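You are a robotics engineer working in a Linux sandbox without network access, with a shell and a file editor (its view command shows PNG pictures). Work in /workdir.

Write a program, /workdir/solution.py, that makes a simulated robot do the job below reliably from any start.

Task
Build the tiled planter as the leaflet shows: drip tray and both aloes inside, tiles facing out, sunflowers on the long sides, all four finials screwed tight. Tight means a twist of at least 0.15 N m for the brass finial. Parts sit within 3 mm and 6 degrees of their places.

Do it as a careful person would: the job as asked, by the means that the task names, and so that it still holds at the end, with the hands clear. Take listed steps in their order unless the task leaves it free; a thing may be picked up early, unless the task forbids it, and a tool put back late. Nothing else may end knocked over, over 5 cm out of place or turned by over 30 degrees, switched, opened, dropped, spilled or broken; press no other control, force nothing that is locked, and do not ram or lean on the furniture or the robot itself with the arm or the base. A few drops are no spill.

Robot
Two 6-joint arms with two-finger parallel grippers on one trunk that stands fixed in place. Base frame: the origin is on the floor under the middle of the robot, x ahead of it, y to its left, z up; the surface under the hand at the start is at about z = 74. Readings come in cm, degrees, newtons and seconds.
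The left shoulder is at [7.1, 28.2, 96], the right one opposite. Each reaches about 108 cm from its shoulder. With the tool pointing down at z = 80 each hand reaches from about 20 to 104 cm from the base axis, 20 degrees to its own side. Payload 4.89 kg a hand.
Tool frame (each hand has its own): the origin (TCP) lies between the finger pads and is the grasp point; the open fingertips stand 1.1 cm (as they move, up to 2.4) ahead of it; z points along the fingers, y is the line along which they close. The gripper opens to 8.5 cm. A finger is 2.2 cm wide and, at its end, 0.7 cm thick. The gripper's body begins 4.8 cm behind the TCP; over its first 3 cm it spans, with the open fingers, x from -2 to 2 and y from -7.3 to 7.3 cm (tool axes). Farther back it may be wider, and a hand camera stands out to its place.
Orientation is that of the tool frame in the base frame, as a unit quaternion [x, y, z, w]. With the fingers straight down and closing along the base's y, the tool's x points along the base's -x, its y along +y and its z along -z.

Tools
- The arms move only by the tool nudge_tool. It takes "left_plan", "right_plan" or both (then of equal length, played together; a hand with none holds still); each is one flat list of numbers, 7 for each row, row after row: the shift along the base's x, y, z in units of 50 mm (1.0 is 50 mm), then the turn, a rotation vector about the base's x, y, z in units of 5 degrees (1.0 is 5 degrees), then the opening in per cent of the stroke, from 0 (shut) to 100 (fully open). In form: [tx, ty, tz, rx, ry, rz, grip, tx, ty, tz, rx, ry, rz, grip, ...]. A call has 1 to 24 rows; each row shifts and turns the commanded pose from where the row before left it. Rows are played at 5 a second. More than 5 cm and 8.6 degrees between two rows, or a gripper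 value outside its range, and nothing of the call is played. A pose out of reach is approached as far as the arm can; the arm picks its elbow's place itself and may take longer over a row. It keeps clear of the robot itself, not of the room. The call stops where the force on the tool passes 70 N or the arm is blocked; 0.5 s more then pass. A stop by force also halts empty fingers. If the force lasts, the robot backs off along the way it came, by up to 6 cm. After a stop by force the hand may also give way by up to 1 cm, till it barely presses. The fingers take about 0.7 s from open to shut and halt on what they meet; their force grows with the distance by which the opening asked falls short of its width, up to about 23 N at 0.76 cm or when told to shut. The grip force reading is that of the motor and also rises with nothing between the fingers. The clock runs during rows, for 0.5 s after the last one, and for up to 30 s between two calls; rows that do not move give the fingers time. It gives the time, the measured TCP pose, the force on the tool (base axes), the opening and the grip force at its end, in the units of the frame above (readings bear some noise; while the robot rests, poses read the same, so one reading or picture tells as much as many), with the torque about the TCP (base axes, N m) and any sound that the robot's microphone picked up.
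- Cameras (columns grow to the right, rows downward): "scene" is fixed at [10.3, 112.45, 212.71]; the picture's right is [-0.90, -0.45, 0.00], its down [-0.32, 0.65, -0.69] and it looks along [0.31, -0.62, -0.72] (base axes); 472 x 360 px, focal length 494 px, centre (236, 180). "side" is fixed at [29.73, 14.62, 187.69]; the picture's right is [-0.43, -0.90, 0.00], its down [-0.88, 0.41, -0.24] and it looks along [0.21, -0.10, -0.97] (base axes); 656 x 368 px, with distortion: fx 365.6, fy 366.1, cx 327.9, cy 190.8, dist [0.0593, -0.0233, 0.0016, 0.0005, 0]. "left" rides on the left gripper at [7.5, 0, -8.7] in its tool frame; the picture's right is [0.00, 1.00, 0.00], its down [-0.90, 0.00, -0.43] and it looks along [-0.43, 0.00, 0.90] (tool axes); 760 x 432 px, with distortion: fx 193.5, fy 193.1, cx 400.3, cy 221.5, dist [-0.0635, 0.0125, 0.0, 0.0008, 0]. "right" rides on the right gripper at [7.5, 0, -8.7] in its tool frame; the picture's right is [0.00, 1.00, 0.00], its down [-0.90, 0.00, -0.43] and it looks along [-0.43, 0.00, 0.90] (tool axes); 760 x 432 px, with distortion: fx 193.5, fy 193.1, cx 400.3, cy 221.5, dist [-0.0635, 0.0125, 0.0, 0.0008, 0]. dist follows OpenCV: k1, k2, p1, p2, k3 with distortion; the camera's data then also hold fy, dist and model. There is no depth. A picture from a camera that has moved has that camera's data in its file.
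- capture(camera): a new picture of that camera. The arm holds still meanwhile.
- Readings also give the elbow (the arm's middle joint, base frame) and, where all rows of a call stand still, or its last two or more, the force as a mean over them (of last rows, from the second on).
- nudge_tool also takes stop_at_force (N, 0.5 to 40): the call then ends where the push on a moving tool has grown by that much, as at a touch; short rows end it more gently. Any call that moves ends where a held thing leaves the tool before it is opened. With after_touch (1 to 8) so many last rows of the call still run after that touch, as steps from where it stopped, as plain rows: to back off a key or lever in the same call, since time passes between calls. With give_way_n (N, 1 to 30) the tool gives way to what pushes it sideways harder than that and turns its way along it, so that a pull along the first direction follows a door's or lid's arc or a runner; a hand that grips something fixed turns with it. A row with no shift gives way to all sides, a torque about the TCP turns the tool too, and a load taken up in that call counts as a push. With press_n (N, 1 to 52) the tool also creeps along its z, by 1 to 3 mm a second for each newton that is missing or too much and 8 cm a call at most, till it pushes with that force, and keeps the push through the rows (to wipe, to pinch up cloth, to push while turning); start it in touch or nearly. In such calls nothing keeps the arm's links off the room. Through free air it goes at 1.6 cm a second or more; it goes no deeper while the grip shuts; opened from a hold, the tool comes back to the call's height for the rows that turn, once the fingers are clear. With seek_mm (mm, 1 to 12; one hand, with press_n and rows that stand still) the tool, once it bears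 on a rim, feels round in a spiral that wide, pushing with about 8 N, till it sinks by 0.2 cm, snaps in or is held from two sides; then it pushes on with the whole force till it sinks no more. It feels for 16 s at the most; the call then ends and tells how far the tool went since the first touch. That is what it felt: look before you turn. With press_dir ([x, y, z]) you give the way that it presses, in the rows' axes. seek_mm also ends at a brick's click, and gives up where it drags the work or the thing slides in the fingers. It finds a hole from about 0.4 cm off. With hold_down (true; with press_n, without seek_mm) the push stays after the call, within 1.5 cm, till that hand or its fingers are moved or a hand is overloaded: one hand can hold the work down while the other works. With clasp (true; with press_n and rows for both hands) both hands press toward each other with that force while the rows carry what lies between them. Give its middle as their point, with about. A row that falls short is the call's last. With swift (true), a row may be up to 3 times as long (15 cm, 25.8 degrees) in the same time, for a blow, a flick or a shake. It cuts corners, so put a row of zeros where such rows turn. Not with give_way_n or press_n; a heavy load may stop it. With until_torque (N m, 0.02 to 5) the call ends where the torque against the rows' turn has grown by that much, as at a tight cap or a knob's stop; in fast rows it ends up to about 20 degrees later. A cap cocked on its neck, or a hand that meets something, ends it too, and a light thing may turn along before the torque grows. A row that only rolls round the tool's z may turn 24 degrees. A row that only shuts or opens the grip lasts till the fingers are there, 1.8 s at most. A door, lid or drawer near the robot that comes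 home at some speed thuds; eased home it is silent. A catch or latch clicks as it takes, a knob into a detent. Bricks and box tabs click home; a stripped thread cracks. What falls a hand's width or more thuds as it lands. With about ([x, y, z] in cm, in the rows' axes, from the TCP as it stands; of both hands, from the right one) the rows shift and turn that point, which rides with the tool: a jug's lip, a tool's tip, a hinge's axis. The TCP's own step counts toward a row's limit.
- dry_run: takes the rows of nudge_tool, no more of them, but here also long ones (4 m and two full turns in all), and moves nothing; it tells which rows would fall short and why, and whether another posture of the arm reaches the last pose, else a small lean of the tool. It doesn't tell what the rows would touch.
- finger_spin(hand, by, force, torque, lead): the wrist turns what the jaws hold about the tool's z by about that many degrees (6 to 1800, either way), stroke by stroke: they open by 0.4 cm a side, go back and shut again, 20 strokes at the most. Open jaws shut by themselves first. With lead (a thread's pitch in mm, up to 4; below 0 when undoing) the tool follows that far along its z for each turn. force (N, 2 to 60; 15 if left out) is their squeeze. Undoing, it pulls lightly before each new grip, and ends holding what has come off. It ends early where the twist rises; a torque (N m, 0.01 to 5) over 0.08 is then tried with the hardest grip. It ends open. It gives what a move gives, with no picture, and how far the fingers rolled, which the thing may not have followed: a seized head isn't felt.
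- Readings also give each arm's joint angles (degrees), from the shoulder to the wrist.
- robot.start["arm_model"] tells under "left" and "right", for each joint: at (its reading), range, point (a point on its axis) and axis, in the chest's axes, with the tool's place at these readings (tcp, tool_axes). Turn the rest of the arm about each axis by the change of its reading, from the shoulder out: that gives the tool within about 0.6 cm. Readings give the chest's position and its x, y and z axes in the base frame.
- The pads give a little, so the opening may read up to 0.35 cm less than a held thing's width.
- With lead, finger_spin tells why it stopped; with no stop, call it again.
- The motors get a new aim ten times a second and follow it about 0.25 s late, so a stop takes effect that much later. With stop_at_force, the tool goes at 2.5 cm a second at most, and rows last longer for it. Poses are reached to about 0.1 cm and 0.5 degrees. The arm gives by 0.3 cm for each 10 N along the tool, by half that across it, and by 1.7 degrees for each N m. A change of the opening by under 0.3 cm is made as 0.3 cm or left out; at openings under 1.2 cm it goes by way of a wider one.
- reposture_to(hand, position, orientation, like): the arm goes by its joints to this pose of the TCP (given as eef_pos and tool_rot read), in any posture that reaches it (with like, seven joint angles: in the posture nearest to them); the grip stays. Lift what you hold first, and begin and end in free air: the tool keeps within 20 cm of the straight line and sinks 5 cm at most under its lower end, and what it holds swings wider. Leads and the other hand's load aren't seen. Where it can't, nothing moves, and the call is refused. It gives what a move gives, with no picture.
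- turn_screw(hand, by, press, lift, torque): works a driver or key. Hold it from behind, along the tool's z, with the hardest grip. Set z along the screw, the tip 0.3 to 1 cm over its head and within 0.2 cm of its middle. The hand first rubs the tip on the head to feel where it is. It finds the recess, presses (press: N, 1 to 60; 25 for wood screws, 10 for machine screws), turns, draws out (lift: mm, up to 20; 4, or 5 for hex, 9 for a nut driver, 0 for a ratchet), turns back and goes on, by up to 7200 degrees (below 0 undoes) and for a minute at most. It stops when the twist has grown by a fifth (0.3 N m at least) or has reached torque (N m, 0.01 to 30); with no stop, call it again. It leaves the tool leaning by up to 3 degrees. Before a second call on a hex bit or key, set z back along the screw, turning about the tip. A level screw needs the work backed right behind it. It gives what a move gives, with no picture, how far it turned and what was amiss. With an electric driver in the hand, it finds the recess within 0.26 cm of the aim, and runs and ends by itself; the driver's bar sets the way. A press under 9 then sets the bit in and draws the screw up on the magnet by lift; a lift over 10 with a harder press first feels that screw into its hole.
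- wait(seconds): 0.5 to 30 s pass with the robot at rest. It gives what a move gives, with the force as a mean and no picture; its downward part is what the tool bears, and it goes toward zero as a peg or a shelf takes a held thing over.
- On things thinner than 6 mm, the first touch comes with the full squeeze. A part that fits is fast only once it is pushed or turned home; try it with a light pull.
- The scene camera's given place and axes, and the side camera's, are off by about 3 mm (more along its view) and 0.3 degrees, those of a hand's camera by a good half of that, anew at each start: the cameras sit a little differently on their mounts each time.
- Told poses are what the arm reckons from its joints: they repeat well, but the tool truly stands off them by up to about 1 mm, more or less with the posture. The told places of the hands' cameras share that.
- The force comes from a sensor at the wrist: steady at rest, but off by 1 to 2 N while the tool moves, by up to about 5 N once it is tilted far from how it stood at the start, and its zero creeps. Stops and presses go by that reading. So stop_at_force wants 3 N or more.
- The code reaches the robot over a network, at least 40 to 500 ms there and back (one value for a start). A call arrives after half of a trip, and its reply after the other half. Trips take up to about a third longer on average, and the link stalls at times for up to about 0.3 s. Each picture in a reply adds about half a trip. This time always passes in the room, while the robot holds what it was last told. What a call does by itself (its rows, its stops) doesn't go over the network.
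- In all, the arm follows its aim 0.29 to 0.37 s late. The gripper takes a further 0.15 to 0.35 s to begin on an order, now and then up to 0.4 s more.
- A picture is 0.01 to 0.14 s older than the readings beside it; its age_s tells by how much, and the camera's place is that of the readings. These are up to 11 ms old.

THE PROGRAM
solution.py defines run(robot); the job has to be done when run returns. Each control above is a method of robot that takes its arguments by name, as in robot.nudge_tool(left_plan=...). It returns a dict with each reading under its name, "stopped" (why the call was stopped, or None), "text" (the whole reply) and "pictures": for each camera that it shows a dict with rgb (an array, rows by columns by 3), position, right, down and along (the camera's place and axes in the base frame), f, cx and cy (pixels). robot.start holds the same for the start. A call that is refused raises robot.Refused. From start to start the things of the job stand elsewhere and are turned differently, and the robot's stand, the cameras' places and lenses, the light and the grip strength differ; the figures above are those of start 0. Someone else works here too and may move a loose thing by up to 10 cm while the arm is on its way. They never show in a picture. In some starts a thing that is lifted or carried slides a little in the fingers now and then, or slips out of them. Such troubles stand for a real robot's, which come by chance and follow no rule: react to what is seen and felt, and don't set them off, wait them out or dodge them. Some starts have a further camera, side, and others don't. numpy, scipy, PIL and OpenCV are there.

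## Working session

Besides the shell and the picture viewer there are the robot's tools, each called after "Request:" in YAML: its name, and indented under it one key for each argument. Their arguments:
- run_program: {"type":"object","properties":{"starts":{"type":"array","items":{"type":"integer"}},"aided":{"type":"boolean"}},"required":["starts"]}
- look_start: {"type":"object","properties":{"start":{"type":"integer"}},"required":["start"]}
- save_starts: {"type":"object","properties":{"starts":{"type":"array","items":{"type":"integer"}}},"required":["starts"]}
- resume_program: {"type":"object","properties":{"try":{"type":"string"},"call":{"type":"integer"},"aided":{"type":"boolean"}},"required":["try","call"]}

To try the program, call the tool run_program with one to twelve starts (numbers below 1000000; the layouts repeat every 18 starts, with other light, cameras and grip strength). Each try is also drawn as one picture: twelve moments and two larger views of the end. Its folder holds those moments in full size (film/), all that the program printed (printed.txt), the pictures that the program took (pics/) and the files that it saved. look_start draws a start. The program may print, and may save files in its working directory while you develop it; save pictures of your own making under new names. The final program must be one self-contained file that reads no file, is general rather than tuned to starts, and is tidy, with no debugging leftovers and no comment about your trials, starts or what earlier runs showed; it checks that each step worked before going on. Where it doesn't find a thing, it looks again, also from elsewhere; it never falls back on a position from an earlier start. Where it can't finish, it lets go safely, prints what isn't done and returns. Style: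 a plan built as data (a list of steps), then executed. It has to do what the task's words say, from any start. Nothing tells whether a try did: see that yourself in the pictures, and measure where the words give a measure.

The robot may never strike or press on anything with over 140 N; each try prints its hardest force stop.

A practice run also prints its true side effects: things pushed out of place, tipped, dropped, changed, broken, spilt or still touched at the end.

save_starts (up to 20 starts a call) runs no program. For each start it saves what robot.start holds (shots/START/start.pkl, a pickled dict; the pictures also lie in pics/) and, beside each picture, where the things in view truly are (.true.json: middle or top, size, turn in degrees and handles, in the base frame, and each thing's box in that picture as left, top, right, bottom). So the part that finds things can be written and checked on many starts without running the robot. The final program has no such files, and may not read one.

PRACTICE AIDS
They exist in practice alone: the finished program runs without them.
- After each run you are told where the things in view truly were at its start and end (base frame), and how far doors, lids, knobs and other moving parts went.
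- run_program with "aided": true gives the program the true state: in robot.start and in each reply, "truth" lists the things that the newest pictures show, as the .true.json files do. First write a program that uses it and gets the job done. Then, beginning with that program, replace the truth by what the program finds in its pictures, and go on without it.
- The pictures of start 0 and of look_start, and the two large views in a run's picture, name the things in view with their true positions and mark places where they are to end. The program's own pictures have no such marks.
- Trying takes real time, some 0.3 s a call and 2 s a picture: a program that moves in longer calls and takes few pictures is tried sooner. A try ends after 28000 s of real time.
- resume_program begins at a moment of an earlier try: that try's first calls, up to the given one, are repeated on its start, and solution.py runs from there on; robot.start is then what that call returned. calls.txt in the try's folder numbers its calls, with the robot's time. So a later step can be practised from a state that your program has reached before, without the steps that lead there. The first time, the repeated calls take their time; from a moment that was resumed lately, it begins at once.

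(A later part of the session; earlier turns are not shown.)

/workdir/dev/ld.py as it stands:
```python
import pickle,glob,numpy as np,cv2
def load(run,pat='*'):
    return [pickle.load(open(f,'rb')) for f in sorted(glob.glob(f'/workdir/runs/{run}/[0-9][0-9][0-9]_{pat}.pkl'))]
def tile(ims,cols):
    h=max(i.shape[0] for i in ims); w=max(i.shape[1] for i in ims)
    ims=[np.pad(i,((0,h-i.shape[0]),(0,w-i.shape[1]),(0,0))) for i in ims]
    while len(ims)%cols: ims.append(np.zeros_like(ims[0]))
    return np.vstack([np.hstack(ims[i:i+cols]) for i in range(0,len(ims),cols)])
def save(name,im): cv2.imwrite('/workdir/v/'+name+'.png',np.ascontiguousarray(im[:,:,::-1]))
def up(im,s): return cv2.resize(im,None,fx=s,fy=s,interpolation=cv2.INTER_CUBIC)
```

Request:
run_program:
  starts: [0]

```text
start 0: the program ran to its end; ended at 474 s after 269 calls; force stops 0; side effects: none; picture: runs/005_start0/film.png
truly, at the start (base frame, cm): planter base middle [68.5, -3.0, 80.1], turned -90.0 degrees; grooved post middle [69.4, 32.1, 78.1], turned 118.0 degrees; grooved post middle [57.1, 29.1, 78.1], turned 50.0 degrees; grooved post middle [82.3, 28.1, 78.1], turned -57.0 degrees; grooved post middle [56.0, 37.3, 78.1], turned -89.0 degrees; grooved post middle [48.8, 29.6, 78.1], turned 71.0 degrees; grooved post middle [72.6, 27.1, 78.1], turned 154.0 degrees; sunflower tile middle [55.0, 16.9, 78.6], turned -84.0 degrees; sunflower tile middle [63.0, 17.7, 78.6], turned -84.0 degrees; sunflower tile middle [67.0, 18.1, 78.6], turned -84.0 degrees; sunflower tile middle [74.9, 19.0, 78.6], turned -84.0 degrees; daisy tile middle [59.0, 17.3, 78.6], turned -84.0 degrees; daisy tile middle [70.9, 18.6, 78.6], turned -84.0 degrees; zinc drip tray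 middle [62.7, -29.3, 75.7], turned -88.0 degrees; potted aloe middle [51.7, -31.4, 80.4], turned -41.0 degrees; potted aloe middle [53.4, -13.0, 80.4], turned 91.0 degrees
truly, at the end (base frame, cm): planter base middle [68.5, -3.0, 80.1], turned -90.0 degrees; grooved post middle [64.0, -3.1, 79.9], turned 90.0 degrees; grooved post middle [64.0, 6.1, 79.9], turned 90.0 degrees; grooved post middle [73.1, -3.0, 79.9], turned -87.0 degrees; grooved post middle [73.1, 6.1, 79.9], turned -90.0 degrees; grooved post middle [64.0, -12.1, 79.9], turned 90.0 degrees; grooved post middle [73.1, -12.1, 79.9], turned -180.0 degrees; sunflower tile middle [64.0, 1.5, 80.1], turned -90.0 degrees; sunflower tile middle [64.0, -7.6, 80.1], turned -90.0 degrees; sunflower tile middle [73.2, 1.5, 80.1], turned 90.0 degrees; sunflower tile middle [73.2, -7.5, 80.1], turned 90.0 degrees; daisy tile middle [68.5, 6.1, 80.1], turned -180.0 degrees; daisy tile middle [68.6, -12.1, 80.1], turned 0.0 degrees; zinc drip tray middle [68.6, -3.0, 77.5], turned -90.0 degrees; potted aloe middle [68.4, -7.6, 82.6], turned -38.0 degrees; potted aloe middle [68.6, 1.6, 82.6], turned 90.0 degrees
.11 17.28 97.93] 385.2 [59.13, 17.3, 97.95] F [-0.7, 0.3, -1.2] M [-0.06, -0.12, -0.03] o 0.68 22.8  []
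to[68.57  6.17 83.69] 399.9 [68.63, 6.14, 85.6] F [-0.2, 0.6, 1.2] M [-0.1, -0.03, -0.02] o 0.68 23.2 stopped in row 17 (left hand): the force on the tool changed []
to[68.63  6.14 85.6 ] 401.6 [68.63, 6.14, 85.62] F [-0.3, 0.1, 0.4] M [0.0, -0.06, -0.01] o 1.81 0.1  []
to[68.63  6.14 97.61] 403.2 [68.61, 6.14, 97.61] F [-0.2, -0.1, -0.1] M [-0.01, -0.05, 0.01] o 1.84 0.1  []
TILE
to[71.02 18.6  82.91] 411.7 [71.01, 18.6, 82.92] F [-0.8, 0.1, 0.4] M [-0.02, -0.11, 0.03] o 0.68 23.0  []
to[71.02 18.6  97.91] 413.5 [71.0, 18.6, 97.92] F [-0.9, 0.1, -0.9] M [-0.03, -0.15, -0.02] o 0.68 23.3  []
to[ 68.59 -12.14  83.68] 421.8 [68.62, -12.17, 92.0] F [-1.0, 0.3, -1.4] M [-0.02, -0.05, -0.01] o 0.68 23.2 stopped in row 4 (left hand): the force on the tool changed  []
to[ 68.62 -12.17  92.  ] 428.0 [68.63, -12.28, 85.41] F [-0.7, 0.1, 0.7] M [0.0, -0.02, 0.01] o 0.68 23.1 stopped in row 4 (left hand): it sank and bears again, or is ['the left tool went since the first touch: [0.07, -0.09, -6.56]']
to[ 68.63 -12.28  77.41] 429.2 [68.61, -12.29, 85.38] F [-0.4, -0.4, -0.1] M [0.04, -0.04, 0.02] o 0.68 22.8 stopped in row 2 (left hand): the force on the tool changed  []
to[ 68.61 -12.29  85.38] 430.8 [68.61, -12.29, 85.41] F [-0.5, -0.4, 0.6] M [0.01, -0.09, -0.01] o 1.81 0.1  []
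to[ 68.61 -12.29  97.39] 432.4 [68.63, -12.29, 97.44] F [-0.7, 0.3, -0.5] M [-0.07, -0.11, -0.02] o 1.84 0.0  []
to[ 78.31 -43.08  76.45] 449.2 [78.33, -43.11, 76.45] F [0.7, -0.8, -0.2] M [0.03, 0.02, 0.01] o 2.19 23.0  []
to[ 78.32 -43.09  93.45] 451.5 [78.27, -43.1, 93.48] F [0.5, 0.0, -2.1] M [-0.01, 0.07, 0.0] o 2.19 23.1  []
to[68.58 -3.   86.11] 462.2 [68.58, -3.04, 88.46] F [0.9, -0.1, -0.7] M [-0.01, 0.11, 0.0] o 2.24 22.5 stopped in row 5 (right hand): the force on the tool changed []
to[68.58 -3.04 88.46] 465.9 [68.7, -3.07, 86.91] F [0.6, 0.8, -0.2] M [-0.05, 0.07, -0.01] o 2.19 23.2 stopped in row 4 (right hand): it sank and bears again, or i ['the right tool went since the first touch: [0.09, -0.07, -1.06]']
to[68.7  -3.07 83.91] 467.1 [68.72, -3.06, 86.91] F [0.4, 0.0, 0.9] M [0.0, 0.1, 0.0] o 2.19 23.3 stopped in row 2 (right hand): the force on the tool changed []
to[68.72 -3.06 86.91] 468.8 [68.72, -3.05, 86.92] F [0.8, -0.1, 0.3] M [0.01, 0.14, 0.0] o 3.43 0.1  []
to[68.72 -3.06 96.91] 470.5 [68.72, -3.07, 96.89] F [0.3, -0.3, -0.7] M [0.04, 0.05, -0.01] o 3.43 0.0  []
```

```bash
cd /workdir; sed -e 's/stopped in row/ROW/; s/ (.*hand): the force on the tool changed.*\[/ [/; s/M \[[^]]*\]//; s/^to\[[^]]*\]//' runs/005_start0/printed.txt | cut -c1-230
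```

```text
TRAY
 5.5 [62.73, -29.26, 77.66] F [0.8, 0.1, 0.2]  o 1.84 0.0  []
 7.6 [62.72, -29.26, 77.67] F [0.6, -0.1, 0.5]  o 0.41 19.4  []
 9.8 [62.71, -29.25, 90.72] F [0.8, 0.3, -1.0]  o 0.41 19.5  []
 14.7 [68.61, -2.96, 80.66] F [0.8, -0.4, -1.0]  o 0.41 19.9  []
 17.2 [68.64, -2.98, 79.48] F [0.3, 0.4, 1.1]  o 0.41 19.7 ROW 9 []
 18.8 [68.64, -2.98, 79.48] F [0.3, 0.5, -0.1]  o 1.67 0.0  []
 20.7 [68.64, -2.99, 93.53] F [0.1, -0.3, -0.1]  o 1.67 0.1  []
ALOE
 26.1 [53.33, -12.99, 85.06] F [0.9, -0.2, 0.7]  o 7.67 0.1  []
 29.4 [53.36, -12.98, 81.98] F [0.1, -0.1, 0.9]  o 7.67 0.2 ROW 13 (right hand): the force on the tool change []
 32.5 [53.38, -12.93, 82.45] F [-1.0, -1.0, 13.2]  o 4.0 22.5  []
 33.7 [53.39, -12.93, 85.0] F [1.0, -0.3, -1.6]  o 4.0 22.0  []
 36.2 [53.35, -12.97, 98.95] F [0.1, -0.1, -2.3]  o 4.0 22.4  []
 44.4 [68.61, 1.58, 84.78] F [0.8, -0.2, -1.5]  o 4.0 22.5  []
 45.8 [68.63, 1.57, 84.63] F [0.5, -0.1, 0.9]  o 4.0 22.5 ROW 4 []
 47.7 [68.63, 1.57, 84.63] F [0.7, -0.3, 0.4]  o 6.83 0.1  []
 49.5 [68.58, 1.57, 98.61] F [0.7, 0.1, -0.5]  o 6.83 0.1  []
ALOE
 54.5 [51.66, -31.43, 85.09] F [0.6, 0.4, 0.2]  o 7.72 0.1  []
 57.8 [51.69, -31.41, 81.95] F [1.1, -0.7, -0.1]  o 7.72 0.0 ROW 13 (right hand): the force on the tool change []
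 60.1 [51.73, -31.41, 82.41] F [-2.8, -0.3, 10.2]  o 4.21 21.8  []
 61.3 [51.66, -31.4, 84.94] F [0.7, 0.2, -1.8]  o 4.21 22.2  []
 63.9 [51.68, -31.4, 99.0] F [0.6, 0.4, -2.6]  o 4.21 21.7  []
 69.9 [68.59, -7.63, 84.75] F [0.7, -0.2, -1.6]  o 4.21 22.1  []
 71.2 [68.58, -7.59, 84.59] F [0.3, -0.4, 0.2]  o 4.21 21.9 ROW 3 []
 72.9 [68.58, -7.59, 84.59] F [0.9, -0.4, -0.5]  o 6.8 0.0  []
 74.7 [68.6, -7.62, 98.64] F [-0.2, -0.8, -0.1]  o 6.8 0.1  []
POST
 87.6 [57.14, 29.19, 82.37] F [0.4, -0.1, -0.2]  o 2.4 22.8  []
 89.4 [57.15, 29.14, 98.44] F [-0.2, 0.1, -1.3]  o 2.4 23.1  []
 99.3 [64.0, 6.11, 84.14] F [-0.3, -0.3, 0.7]  o 2.4 22.7 ROW 24 []
 101.0 [63.99, 6.12, 84.14] F [-0.5, 0.0, 0.0]  o 3.83 0.1  []
 102.8 [63.97, 6.14, 98.16] F [-0.3, 0.1, -0.5]  o 3.83 0.1  []
POST
 112.8 [56.02, 37.33, 82.37] F [0.0, -0.2, -0.4]  o 2.4 22.4  []
 114.6 [56.02, 37.37, 98.43] F [-0.2, -0.6, -0.8]  o 2.4 22.6  []
 128.8 [73.12, 6.18, 84.17] F [0.2, 0.1, 0.1]  o 2.4 23.2 ROW 24 []
 130.4 [73.13, 6.17, 84.17] F [-0.2, 0.1, 0.0]  o 3.83 0.1  []
 132.3 [73.09, 6.18, 98.14] F [0.3, -0.7, -0.3]  o 3.83 0.1  []
POST
 139.6 [69.48, 32.2, 82.39] F [-0.2, -0.6, 0.4]  o 2.4 22.9  []
 141.4 [69.43, 32.15, 98.41] F [-0.4, 0.2, -0.6]  o 2.4 23.1  []
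 155.5 [64.06, -3.0, 84.17] F [-0.1, -0.1, 0.6]  o 2.4 22.6 ROW 24 []
 157.1 [64.06, -3.0, 84.17] F [0.1, -0.1, 0.0]  o 3.83 0.0  []
 159.0 [64.04, -3.01, 98.17] F [0.0, -0.1, -0.1]  o 3.83 0.1  []
POST
 165.3 [82.34, 28.18, 82.35] F [-0.4, -0.5, 0.3]  o 2.4 22.7  []
 167.2 [82.38, 28.17, 98.37] F [-0.1, -0.3, -0.4]  o 2.4 22.4  []
 177.4 [73.21, -2.94, 84.14] F [0.0, -0.4, 1.2]  o 2.4 22.4 ROW 24 []
 179.1 [73.21, -2.94, 84.14] F [-0.1, -0.5, 0.2]  o 3.83 0.1  []
 180.9 [73.22, -2.96, 98.14] F [0.4, 0.1, -0.4]  o 3.83 0.1  []
POST
 191.2 [48.85, 29.75, 82.41] F [-0.1, 0.2, -0.5]  o 2.4 22.5  []
 193.0 [48.83, 29.66, 98.38] F [0.1, 0.2, -0.8]  o 2.4 23.1  []
 201.3 [64.04, -12.16, 93.59] F [-0.2, -0.7, 0.4]  o 2.4 22.9 ROW 5 []
 214.2 [64.03, -12.1, 85.62] F [-0.4, -0.6, -0.6]  o 2.4 23.4  []
 216.0 [64.01, -12.13, 84.2] F [0.1, -0.6, 0.7]  o 2.4 22.7 ROW 5 []
 217.6 [64.01, -12.12, 84.2] F [-0.1, -0.1, 0.3]  o 3.83 0.0  []
 219.4 [64.05, -12.13, 98.22] F [0.0, -0.4, -0.8]  o 3.83 0.1  []
POST
 229.9 [72.64, 27.12, 82.38] F [0.2, -0.3, -0.2]  o 2.4 22.4  []
 231.7 [72.68, 27.18, 98.4] F [-0.4, -0.3, -1.3]  o 2.4 22.9  []
 246.0 [73.16, -12.17, 84.18] F [-0.2, 0.2, 0.7]  o 2.4 22.6 ROW 24 []
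 247.7 [73.16, -12.17, 84.18] F [0.0, 0.0, -0.1]  o 3.83 0.1  []
 249.5 [73.14, -12.08, 98.18] F [-0.1, -0.2, -0.8]  o 3.83 0.1  []
TILE
 263.1 [55.1, 16.93, 82.89] F [-0.6, 0.4, 0.0]  o 0.68 22.9  []
 264.9 [55.12, 16.9, 97.87] F [-0.2, -0.6, -1.3]  o 0.68 22.6  []
 274.2 [64.06, 1.54, 85.63] F [-0.9, 0.2, 0.5]  o 0.68 22.8 ROW 16 []
 275.9 [64.05, 1.55, 85.66] F [-0.2, 0.3, 0.4]  o 1.81 0.1  []
 277.5 [64.04, 1.55, 97.67] F [-0.4, 0.0, -1.3]  o 1.84 0.1  []
TILE
 287.7 [63.07, 17.76, 82.87] F [-0.5, 0.1, 0.2]  o 0.68 23.3  []
 289.5 [63.06, 17.76, 97.86] F [-1.0, 0.1, -1.1]  o 0.68 22.7  []
 299.1 [64.03, -7.57, 85.65] F [-0.6, -0.4, 0.1]  o 0.68 22.8 ROW 16 []
 300.7 [64.02, -7.56, 85.68] F [-0.7, -0.3, 0.4]  o 1.81 0.1  []
 302.3 [64.01, -7.56, 97.67] F [-0.4, -0.2, -0.3]  o 1.84 0.0  []
TILE
 316.1 [67.08, 18.13, 82.88] F [-0.3, 0.2, 0.4]  o 0.68 22.9  []
 317.9 [67.09, 18.16, 97.92] F [-0.5, 0.3, -1.0]  o 0.68 22.7  []
 334.3 [73.18, 1.59, 85.67] F [0.2, 0.2, 0.3]  o 0.68 23.3 ROW 16 []
 336.1 [73.18, 1.58, 85.69] F [0.2, 0.0, 0.4]  o 1.81 0.1  []
 337.8 [73.17, 1.55, 97.67] F [-0.3, 0.3, 0.0]  o 1.84 0.2  []
TILE
 351.6 [75.01, 19.06, 82.91] F [-0.7, 0.1, -0.2]  o 0.68 23.0  []
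 353.5 [75.05, 19.04, 97.89] F [-0.8, 0.3, -1.0]  o 0.68 22.6  []
 366.0 [73.2, -7.6, 85.59] F [0.2, -0.1, -0.7]  o 0.68 23.6 ROW 17 []
 367.6 [73.2, -7.6, 85.61] F [0.0, 0.2, 0.6]  o 1.81 0.0  []
 369.3 [73.17, -7.59, 97.65] F [-0.8, -0.1, -0.2]  o 1.84 0.1  []
TILE
 383.3 [59.12, 17.26, 82.95] F [-1.2, 0.0, -0.1]  o 0.68 22.9  []
 385.2 [59.13, 17.3, 97.95] F [-0.7, 0.3, -1.2]  o 0.68 22.8  []
 399.9 [68.63, 6.14, 85.6] F [-0.2, 0.6, 1.2]  o 0.68 23.2 ROW 17 []
 401.6 [68.63, 6.14, 85.62] F [-0.3, 0.1, 0.4]  o 1.81 0.1  []
 403.2 [68.61, 6.14, 97.61] F [-0.2, -0.1, -0.1]  o 1.84 0.1  []
TILE
 411.7 [71.01, 18.6, 82.92] F [-0.8, 0.1, 0.4]  o 0.68 23.0  []
 413.5 [71.0, 18.6, 97.92] F [-0.9, 0.1, -0.9]  o 0.68 23.3  []
 421.8 [68.62, -12.17, 92.0] F [-1.0, 0.3, -1.4]  o 0.68 23.2 ROW 4 []
 428.0 [68.63, -12.28, 85.41] F [-0.7, 0.1, 0.7]  o 0.68 23.1 ROW 4 (left hand): it sank and bears again, or is ['the left tool went since the first touch: [0.07, -0.09, -6.56]']
 429.2 [68.61, -12.29, 85.38] F [-0.4, -0.4, -0.1]  o 0.68 22.8 ROW 2 []
 430.8 [68.61, -12.29, 85.41] F [-0.5, -0.4, 0.6]  o 1.81 0.1  []
 432.4 [68.63, -12.29, 97.44] F [-0.7, 0.3, -0.5]  o 1.84 0.0  []
 449.2 [78.33, -43.11, 76.45] F [0.7, -0.8, -0.2]  o 2.19 23.0  []
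 451.5 [78.27, -43.1, 93.48] F [0.5, 0.0, -2.1]  o 2.19 23.1  []
 462.2 [68.58, -3.04, 88.46] F [0.9, -0.1, -0.7]  o 2.24 22.5 ROW 5 []
 465.9 [68.7, -3.07, 86.91] F [0.6, 0.8, -0.2]  o 2.19 23.2 ROW 4 (right hand): it sank and bears again, or i ['the right tool went since the first touch: [0.09, -0.07, -1.06]']
 467.1 [68.72, -3.06, 86.91] F [0.4, 0.0, 0.9]  o 2.19 23.3 ROW 2 []
 468.8 [68.72, -3.05, 86.92] F [0.8, -0.1, 0.3]  o 3.43 0.1  []
 470.5 [68.72, -3.07, 96.89] F [0.3, -0.3, -0.7]  o 3.43 0.0  []
```

```bash
cd /workdir/dev; python3 -c "
from ld import *
g={}
for r in load('005_start0'): g.setdefault(r['name']+r['cam'],[]).append(r['pic']['rgb'])
c=lambda n,i=0,b=(130,432,220,580):up(g[n][i][b[0]:b[1],b[2]:b[3]],1.4)
save('a',tile([c('aloe_openright'),c('aloe_heldright'),c('tray_overright'),c('post_overleft',2,(60,362,220,580)),c('tile_overleft',0,(60,362,220,580)),c('frame_overright',0,(100,402,220,580)),c('tiles_inleft',0,(20,322,220,580)),c('frame_inright',0,(20,322,220,580))],4))
"
```

```text
(no output)
```

View /workdir/v/a.png

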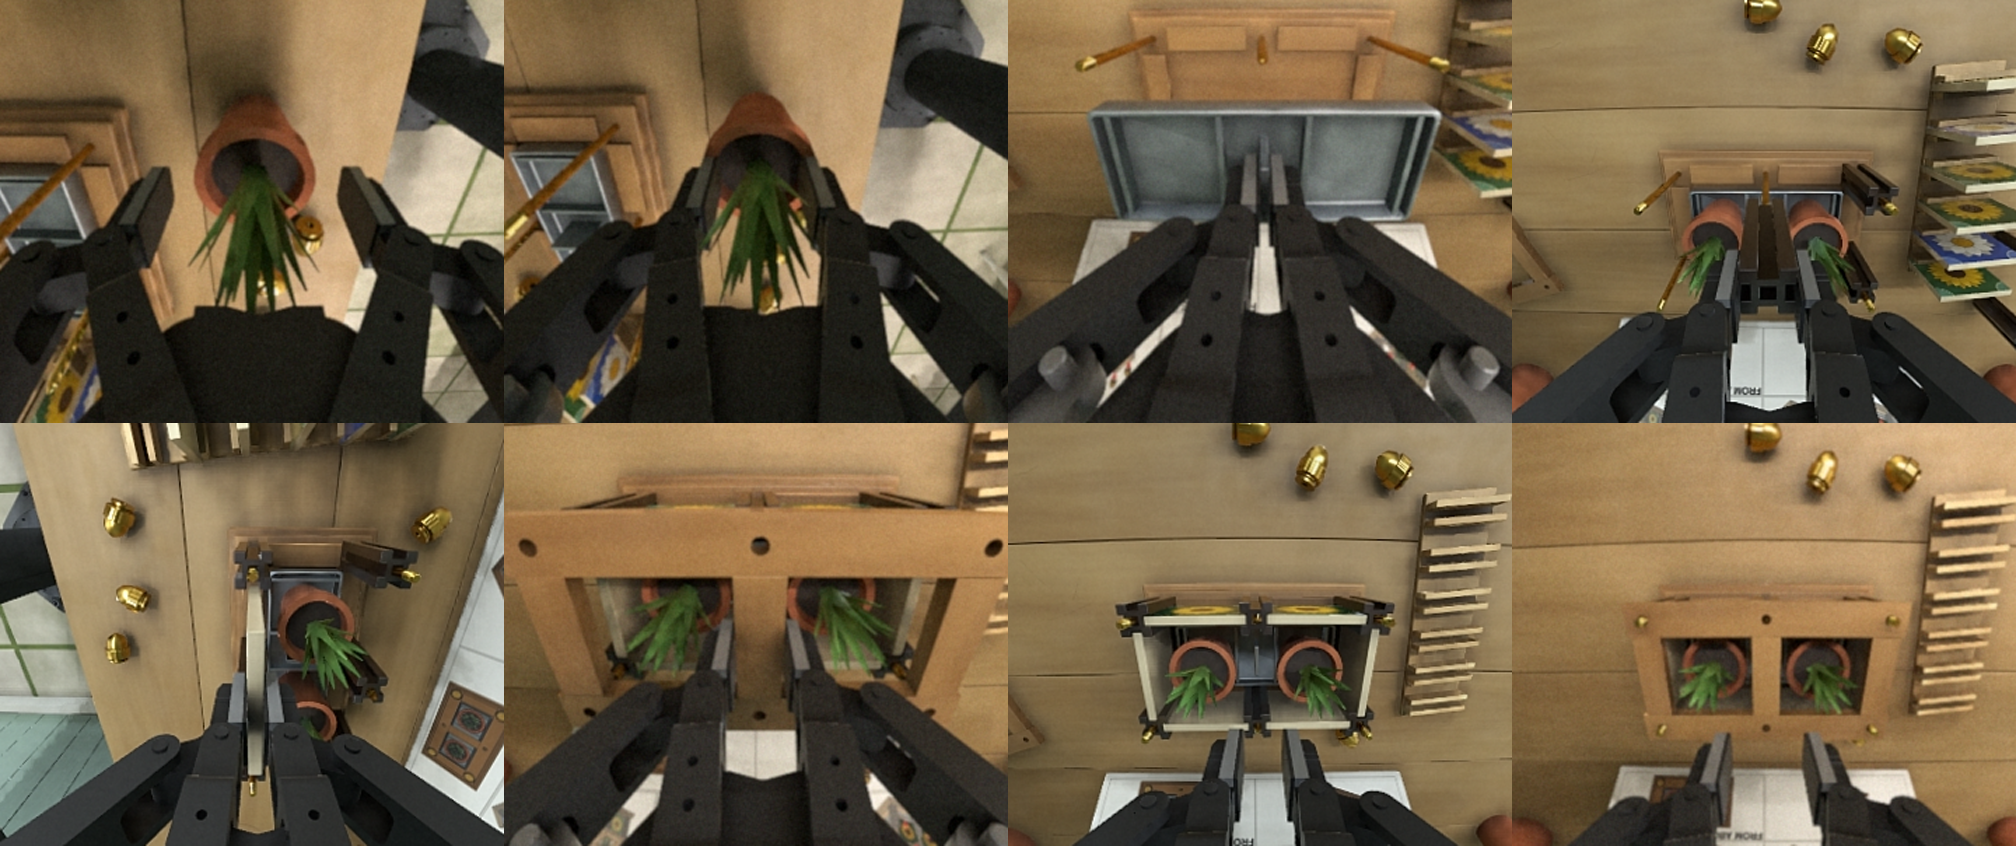

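```bash
cd /workdir && ls -la . src dev runs && cat src/10_geometry.py src/30_vision.py
```

```text
.:
total 48
drwxr-xr-x  9 agent agent 4096 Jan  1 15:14 .
drwxr-xr-x 22 root  root  4096 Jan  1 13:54 ..
drwxr-xr-x  3 agent agent 4096 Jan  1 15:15 dev
drwxr-xr-x  2 agent agent 4096 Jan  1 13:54 pics
drwxr-xr-x  6 agent agent 4096 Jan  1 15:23 runs
drwxr-xr-x 20 agent agent 4096 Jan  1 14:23 shots
-rw-r--r--  1 agent agent 3250 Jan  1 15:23 solution.py
drwxr-xr-x  2 agent agent 4096 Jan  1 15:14 src
drwxr-xr-x  3 agent agent 4096 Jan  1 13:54 start0
-rw-r--r--  1 agent agent  251 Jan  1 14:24 up.py
drwxr-xr-x  2 agent agent 4096 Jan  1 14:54 v

dev:
total 40
drwxr-xr-x 3 agent agent 4096 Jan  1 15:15 .
drwxr-xr-x 9 agent agent 4096 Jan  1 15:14 ..
drwxr-xr-x 2 agent agent 4096 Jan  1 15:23 __pycache__
-rw-r--r-- 1 agent agent 3769 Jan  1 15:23 basic.py
-rw-r--r-- 1 agent agent 3387 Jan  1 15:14 dim.py
-rw-r--r-- 1 agent agent 1406 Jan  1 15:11 geo.py
-rw-r--r-- 1 agent agent  650 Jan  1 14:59 ld.py
-rw-r--r-- 1 agent agent  256 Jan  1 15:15 mount0.npy
-rw-r--r-- 1 agent agent 1644 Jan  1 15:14 t1.py
-rw-r--r-- 1 agent agent 2731 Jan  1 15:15 t2.py

runs:
total 24
drwxr-xr-x 6 agent agent 4096 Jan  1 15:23 .
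drwxr-xr-x 9 agent agent 4096 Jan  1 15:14 ..
drwxr-xr-x 4 agent agent 4096 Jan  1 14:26 002_start0
drwxr-xr-x 4 agent agent 4096 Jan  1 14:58 003_start0
drwxr-xr-x 4 agent agent 4096 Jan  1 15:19 004_start0
drwxr-xr-x 4 agent agent 4096 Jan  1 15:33 005_start0

src:
total 28
drwxr-xr-x 2 agent agent 4096 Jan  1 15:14 .
drwxr-xr-x 9 agent agent 4096 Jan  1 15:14 ..
-rw-r--r-- 1 agent agent 7230 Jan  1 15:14 10_geometry.py
-rw-r--r-- 1 agent agent 8359 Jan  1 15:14 30_vision.py
import itertools

import cv2
import numpy as np
from scipy import ndimage
from scipy.spatial import ConvexHull
from scipy.spatial.transform import Rotation

# ---------------------------------------------------------------------------------------------
# Poses (4 x 4 matrices; cm and degrees)
# ---------------------------------------------------------------------------------------------

UP = np.array([0.0, 0.0, 1.0])


def shift(x=0.0, y=0.0, z=0.0):
    pose = np.eye(4)
    pose[:3, 3] = x, y, z
    return pose


def turn(x=0.0, y=0.0, z=0.0):
    """The pose for a rotation vector."""
    pose = np.eye(4)
    pose[:3, :3] = Rotation.from_rotvec([x, y, z], degrees=True).as_matrix()
    return pose


def placed(x, y, z, yaw=0.0):
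    return shift(x, y, z) @ turn(z=yaw)


def inverse(pose):
    back = np.eye(4)
    back[:3, :3] = pose[:3, :3].T
    back[:3, 3] = -pose[:3, :3].T @ pose[:3, 3]
    return back


def apply(pose, points):
    return np.asarray(points, float) @ pose[:3, :3].T + pose[:3, 3]


def nudged(pose, step):
    """The pose after a shift and a turn (six numbers) along its own axes."""
    return pose @ shift(*step[:3]) @ turn(*step[3:])


def rotation_vector(matrix):
    return Rotation.from_matrix(matrix[:3, :3]).as_rotvec(degrees=True)


def yaw_of(pose):
    return np.degrees(np.arctan2(pose[1, 0], pose[0, 0]))


def wrap(angle, period=360.0):
    return (angle + period / 2) % period - period / 2


def unit(vectors):
    vectors = np.asarray(vectors, float)
    return vectors / np.maximum(np.linalg.norm(vectors, axis=-1, keepdims=True), 1e-9)


def lattice(*axes):
    return np.stack(np.meshgrid(*axes, indexing="ij"), -1).reshape(-1, len(axes))


# ---------------------------------------------------------------------------------------------
# Shapes: unions of convex solids, with the edges that a camera sees on them
# ---------------------------------------------------------------------------------------------

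EDGE_STEP = 0.3


class Solid:
    """The convex hull of some corners. `drawn` tells whether its edges are looked for."""

    def __init__(self, corners, drawn=True):
        self.corners = np.asarray(corners, float)
        self.hull = ConvexHull(self.corners)
        self.planes = np.unique(np.round(self.hull.equations, 5), axis=0)
        self.middle = (self.corners.min(0) + self.corners.max(0)) / 2
        self.radius = np.linalg.norm(self.corners - self.middle, axis=1).max()
        self.drawn = drawn

    def edges(self):
        """Each edge as its two ends and the normals of its two faces."""
        normals = self.hull.equations[:, :3]
        for face, (corners, beside) in enumerate(zip(self.hull.simplices, self.hull.neighbors)):
            for k, other in enumerate(beside):
                if other > face and normals[face] @ normals[other] < 0.9999:
                    yield *self.corners[np.delete(corners, k)], normals[face], normals[other]

    def distance(self, points):
        """Negative inside; outside it is the distance from the farthest face's plane."""
        return (points @ self.planes[:, :3].T + self.planes[:, 3]).max(-1)

    def crossed(self, points, eye, slack):
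        """Whether the solid, shrunk by `slack`, lies between each point and the eye."""
        here = points @ self.planes[:, :3].T + self.planes[:, 3] + slack
        there = self.planes[:, :3] @ eye + self.planes[:, 3] + slack
        with np.errstate(divide="ignore", invalid="ignore"):
            at = here / (here - there)
        enter = np.where(here > 0, np.where(there > 0, 2.0, at), 0.0).max(1)
        leave = np.where(there > 0, np.where(here > 0, -1.0, at), 1.0).min(1)
        return enter < leave


def box(xs, ys, zs, drawn=True):
    return Solid(lattice(xs, ys, zs), drawn)


def span(half, middle=0.0):
    return middle - half, middle + half


def ring(radius, z, x=0.0, y=0.0, sides=24):
    angles = (np.arange(sides) + 0.5) * 2 * np.pi / sides
    return np.c_[x + radius * np.cos(angles), y + radius * np.sin(angles), np.full(sides, z)]


def turned(profile, x=0.0, y=0.0, sides=24, drawn=True):
    """A solid of revolution from pairs of radius and height."""
    return Solid(np.vstack([ring(r, z, x, y, sides) for r, z in profile]), drawn)


class Shape:
    """Solids, and marks: closed outlines on a face, each with that face's normal."""

    def __init__(self, solids, marks=()):
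        self.solids = list(solids)
        rows = [row for solid in self.solids if solid.drawn for edge in solid.edges()
                for row in self._samples(*edge, sharp=edge[2] @ edge[3] < 0.8)]
        for outline, normal in marks:
            for a, b in zip(outline, np.roll(outline, 1, axis=0)):
                rows += self._samples(a, b, normal, normal, sharp=True)
        table = np.array(rows).reshape(-1, 14)
        outward = table[:, :3] + 0.02 * unit(table[:, 6:9] + table[:, 9:12])
        touching = sum((solid.distance(outward) < 0.022).astype(int) for solid in self.solids)
        table = table[touching <= 1]
        self.points, self.tangents = table[:, :3], table[:, 3:6]
        self.faces = table[:, 6:9], table[:, 9:12]
        self.lengths, self.sharp = table[:, 12], table[:, 13] > 0
        corners = np.vstack([solid.corners for solid in self.solids])
        self.middle = (corners.min(0) + corners.max(0)) / 2
        self.radius = np.linalg.norm(corners - self.middle, axis=1).max()

    @staticmethod
    def _samples(a, b, one, other, sharp):
        length = np.linalg.norm(b - a)
        count = max(1, round(length / EDGE_STEP))
        return [np.r_[a + (b - a) * (k + 0.5) / count, (b - a) / length, one, other,
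                      length / count / EDGE_STEP, sharp] for k in range(count)]

    def outline(self, eye):
        """Points, tangents and weights of the edges that face an eye (the shape's axes)."""
        sight = unit(eye - self.points)
        one, other = (np.einsum("ij,ij->i", face, sight) > 0 for face in self.faces)
        rim = one != other
        seen = np.where(self.sharp, one | other, rim)
        grazing = unit(np.cross(self.faces[0] + self.faces[1], sight))
        tangents = np.where(self.sharp[:, None], self.tangents, grazing)
        weights = self.lengths * np.where(rim, 1.0, 0.5)
        return self.points[seen], tangents[seen], weights[seen]

    def hides(self, points, eye, slack):
        hidden = np.zeros(len(points), bool)
        sight = unit(points - eye)
        for solid in self.solids:
            aside = np.linalg.norm(np.cross(solid.middle - eye, sight), axis=1)
            near = ~hidden & (aside < solid.radius + 0.3)
            if near.any():
                hidden[near] = solid.crossed(points[near], eye, slack)
        return hidden

    def distance(self, points):
        return np.min([solid.distance(points) for solid in self.solids], axis=0)


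class Body:
    """A shape at a pose."""

    def __init__(self, shape, pose):
        self.shape, self.pose = shape, pose

    def hides(self, points, eye, slack):
        back = inverse(self.pose)
        return self.shape.hides(apply(back, points), apply(back, eye), slack)

    def distance(self, points):
        return self.shape.distance(apply(inverse(self.pose), points))


# ---------------------------------------------------------------------------------------------
# Pictures
# ---------------------------------------------------------------------------------------------

class View:
    """A picture with its camera. `mount` corrects the told camera pose; `screens` hide things."""

    def __init__(self, picture, mount=None, screens=()):
        self.rgb = np.asarray(picture["rgb"])
        left, _, right = np.linalg.svd(np.array([picture[k] for k in ("right", "down", "along")]).T)
        self.told = shift(*picture["position"])
        self.told[:3, :3] = left @ right
        self.focal = np.array([picture["f"], picture.get("fy", picture["f"])])
        self.centre = np.array([picture["cx"], picture["cy"]]) - 0.5
        self.lens = np.asarray(picture.get("dist", np.zeros(5)), float)
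        self.mount = np.eye(4) if mount is None else mount
        self.screens = list(screens)
        logs = np.log(cv2.GaussianBlur(self.rgb.astype(np.float32), (0, 0), 0.6) + 25.0)
        red, green, blue = np.moveaxis(logs, -1, 0)
        self.tones = np.dstack([(red + green + blue) / 3, 1.6 * (red - green),
                                0.8 * ((red + green) / 2 - blue)])

    @property
    def pose(self):
        return self.told @ self.mount

    @property
    def eye(self):
        return self.pose[:3, 3]

    def project(self, points):
        """Pixels of points; those behind the camera or far to its side come out off the picture."""
        local = apply(inverse(self.pose), points)
        depth = np.maximum(local[..., 2], 1e-3)
        x, y = local[..., 0] / depth, local[..., 1] / depth
        k1, k2, p1, p2, k3 = self.lens
        r = np.minimum(x * x + y * y, 7.0)
        gain = 1 + r * (k1 + r * (k2 + r * k3))
        bent = np.stack([x * gain + 2 * p1 * x * y + p2 * (r + 2 * x * x),
                         y * gain + 2 * p2 * x * y + p1 * (r + 2 * y * y)], -1)
        return np.clip(bent * self.focal + self.centre, -1e4, 1e4)

    def inside(self, pixels, border=2):
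        size = np.array(self.rgb.shape[1::-1])
        return np.all((pixels >= border) & (pixels < size - 1 - border), axis=-1)

    @staticmethod
    def sample(image, pixels):
        flat = pixels.reshape(-1, 2).astype(np.float32)
        grid = np.pad(flat, ((0, 1024 - len(flat) % 1024), (0, 0))).reshape(-1, 1024, 2)
        values = cv2.remap(image, grid, None, cv2.INTER_LINEAR, borderMode=cv2.BORDER_REPLICATE)
        return values.reshape(-1, *image.shape[2:])[:len(flat)].reshape(
            *pixels.shape[:-1], *image.shape[2:])


# ---------------------------------------------------------------------------------------------
# Fitting shapes to the edges in pictures
# ---------------------------------------------------------------------------------------------

class Trace:
    """The visible edge points of a body in a view, and the picture's edges across each of them."""

    PEAKS = 5
    FAINT = 0.035

    def __init__(self, body, view, reach, others=()):
        self.body, self.view = body, view
        eye = view.eye
        points, tangents, weights = body.shape.outline(apply(inverse(body.pose), eye))
        world = apply(body.pose, points)
        pixels = view.project(world)
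        along = view.project(apply(body.pose, points + 0.01 * tangents)) - pixels
        seen = view.inside(pixels, 4) & ~body.hides(world, eye, 0.02)
        for other in others:
            seen[seen] = ~other.hides(world[seen], eye, 0.03)
        for screen in view.screens:
            seen[seen] = ~screen.hides(world[seen], eye, -0.1)
        self.points, self.pixels, along = points[seen], pixels[seen], along[seen]
        pitch = np.linalg.norm(along, axis=1) * EDGE_STEP / 0.01
        self.weights = weights[seen] * np.minimum(pitch / 3.0, 1.5)
        along = unit(along)
        self.across = along[:, ::-1] * [1, -1]
        self._find_edges(along, reach)

    def _find_edges(self, along, reach):
        steps = np.arange(-reach - 1.5, reach + 1.6, 0.5)
        line = self.pixels[:, None] + steps[:, None] * self.across[:, None]
        tones = sum(self.view.sample(self.view.tones, line + k * along[:, None])
                    for k in (-1.5, 0.0, 1.5)) / 3
        slope = np.linalg.norm(tones[:, 3:] - tones[:, :-3], axis=-1)
        before, here, after = slope[:, :-2], slope[:, 1:-1], slope[:, 2:]
        peak = (here >= before) & (here > after)
        where = steps[1:-4] + 0.75 + 0.25 * (before - after) / np.minimum(
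            before - 2 * here + after, -1e-9)
        strength = np.where(peak, here ** 2 / (here ** 2 + self.FAINT ** 2), 0.0)
        strength *= np.sqrt(here / np.maximum(slope.max(1, initial=0), 1e-6)[:, None])
        best = np.argsort(-strength, axis=1)[:, :self.PEAKS]
        self.offsets = np.take_along_axis(np.where(peak, where, 0.0), best, 1)
        self.strengths = np.take_along_axis(strength, best, 1)

    def moved(self):
        """How far each point has gone across its edge since the picture was searched."""
        pixels = self.view.project(apply(self.body.pose, self.points))
        return np.einsum("ij,ij->i", pixels - self.pixels, self.across)


class Freedom:
    """A pose that a fit may change: `spread` is the prior along its own axes (0 holds one fast)."""

    def __init__(self, holders, field, spread):
        self.holders, self.field = holders, field
        self.first = getattr(holders[0], field)
        self.spread = np.asarray(spread, float)
        self.free = self.spread > 0
        self.size = int(self.free.sum())

    def set(self, values):
        step = np.zeros(6)
        step[self.free] = values * self.spread[self.free]
        pose = nudged(self.first, step)
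        for holder in self.holders:
            setattr(holder, self.field, pose)


class Fit:
    """Moves the free poses till the bodies' edges lie on the pictures' edges."""

    def __init__(self, pairs, freedoms, others=(), reach=(7, 3, 2), search=None):
        self.freedoms = freedoms
        self.values = np.zeros(sum(freedom.size for freedom in freedoms))
        self.score, self.support = 0.0, 0.0
        self.doubt = np.concatenate([freedom.spread[freedom.free] for freedom in freedoms])
        for count, width in enumerate(reach):
            self.traces = [Trace(body, view, width, [o for o in others if o is not body])
                           for body, view in pairs]
            if sum(len(trace.points) for trace in self.traces) < 12:
                return
            self._round(width, search if count == 0 else None)

    def _set(self, values):
        ends = np.cumsum([freedom.size for freedom in self.freedoms])
        for freedom, end in zip(self.freedoms, ends):
            freedom.set(values[end - freedom.size:end])

    def _moved(self, values):
        self._set(values)
        return np.concatenate([trace.moved() for trace in self.traces])

    def _round(self, width, search):
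        offsets, strengths, weights = (np.concatenate([getattr(t, name) for t in self.traces])
                                       for name in ("offsets", "strengths", "weights"))
        count = len(self.values)
        slopes = np.stack([self._moved(self.values + 0.01 * row) / 0.01 for row in np.eye(count)], 1)

        def agreement(step, blur):
            misses = offsets - (slopes @ step)[:, None]
            return strengths * np.exp(-0.5 * (misses / blur) ** 2)

        step = np.zeros(count)
        if search is not None:
            step = max(search, key=lambda s: weights @ agreement(s, 1.1).max(1))
        widest = 1.2 if search is not None else max(width / 2.5, 0.7)
        for blur in np.geomspace(widest, 0.6, 12):
            shares = agreement(step, blur)
            shares /= shares.sum(1, keepdims=True) + 0.25
            shares *= weights[:, None] / (blur ** 2 + 0.6)
            normal = slopes.T @ (slopes * shares.sum(1)[:, None]) + np.eye(count)
            step = np.linalg.solve(normal, slopes.T @ (shares * offsets).sum(1) - self.values)
        self.support = weights.sum()
        self.score = weights @ agreement(step, 0.7).max(1) / self.support
        spread = np.concatenate([freedom.spread[freedom.free] for freedom in self.freedoms])
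        self.doubt = np.sqrt(np.diag(np.linalg.inv(normal))) * spread
        self.values = self.values + step
        self._set(self.values)
```

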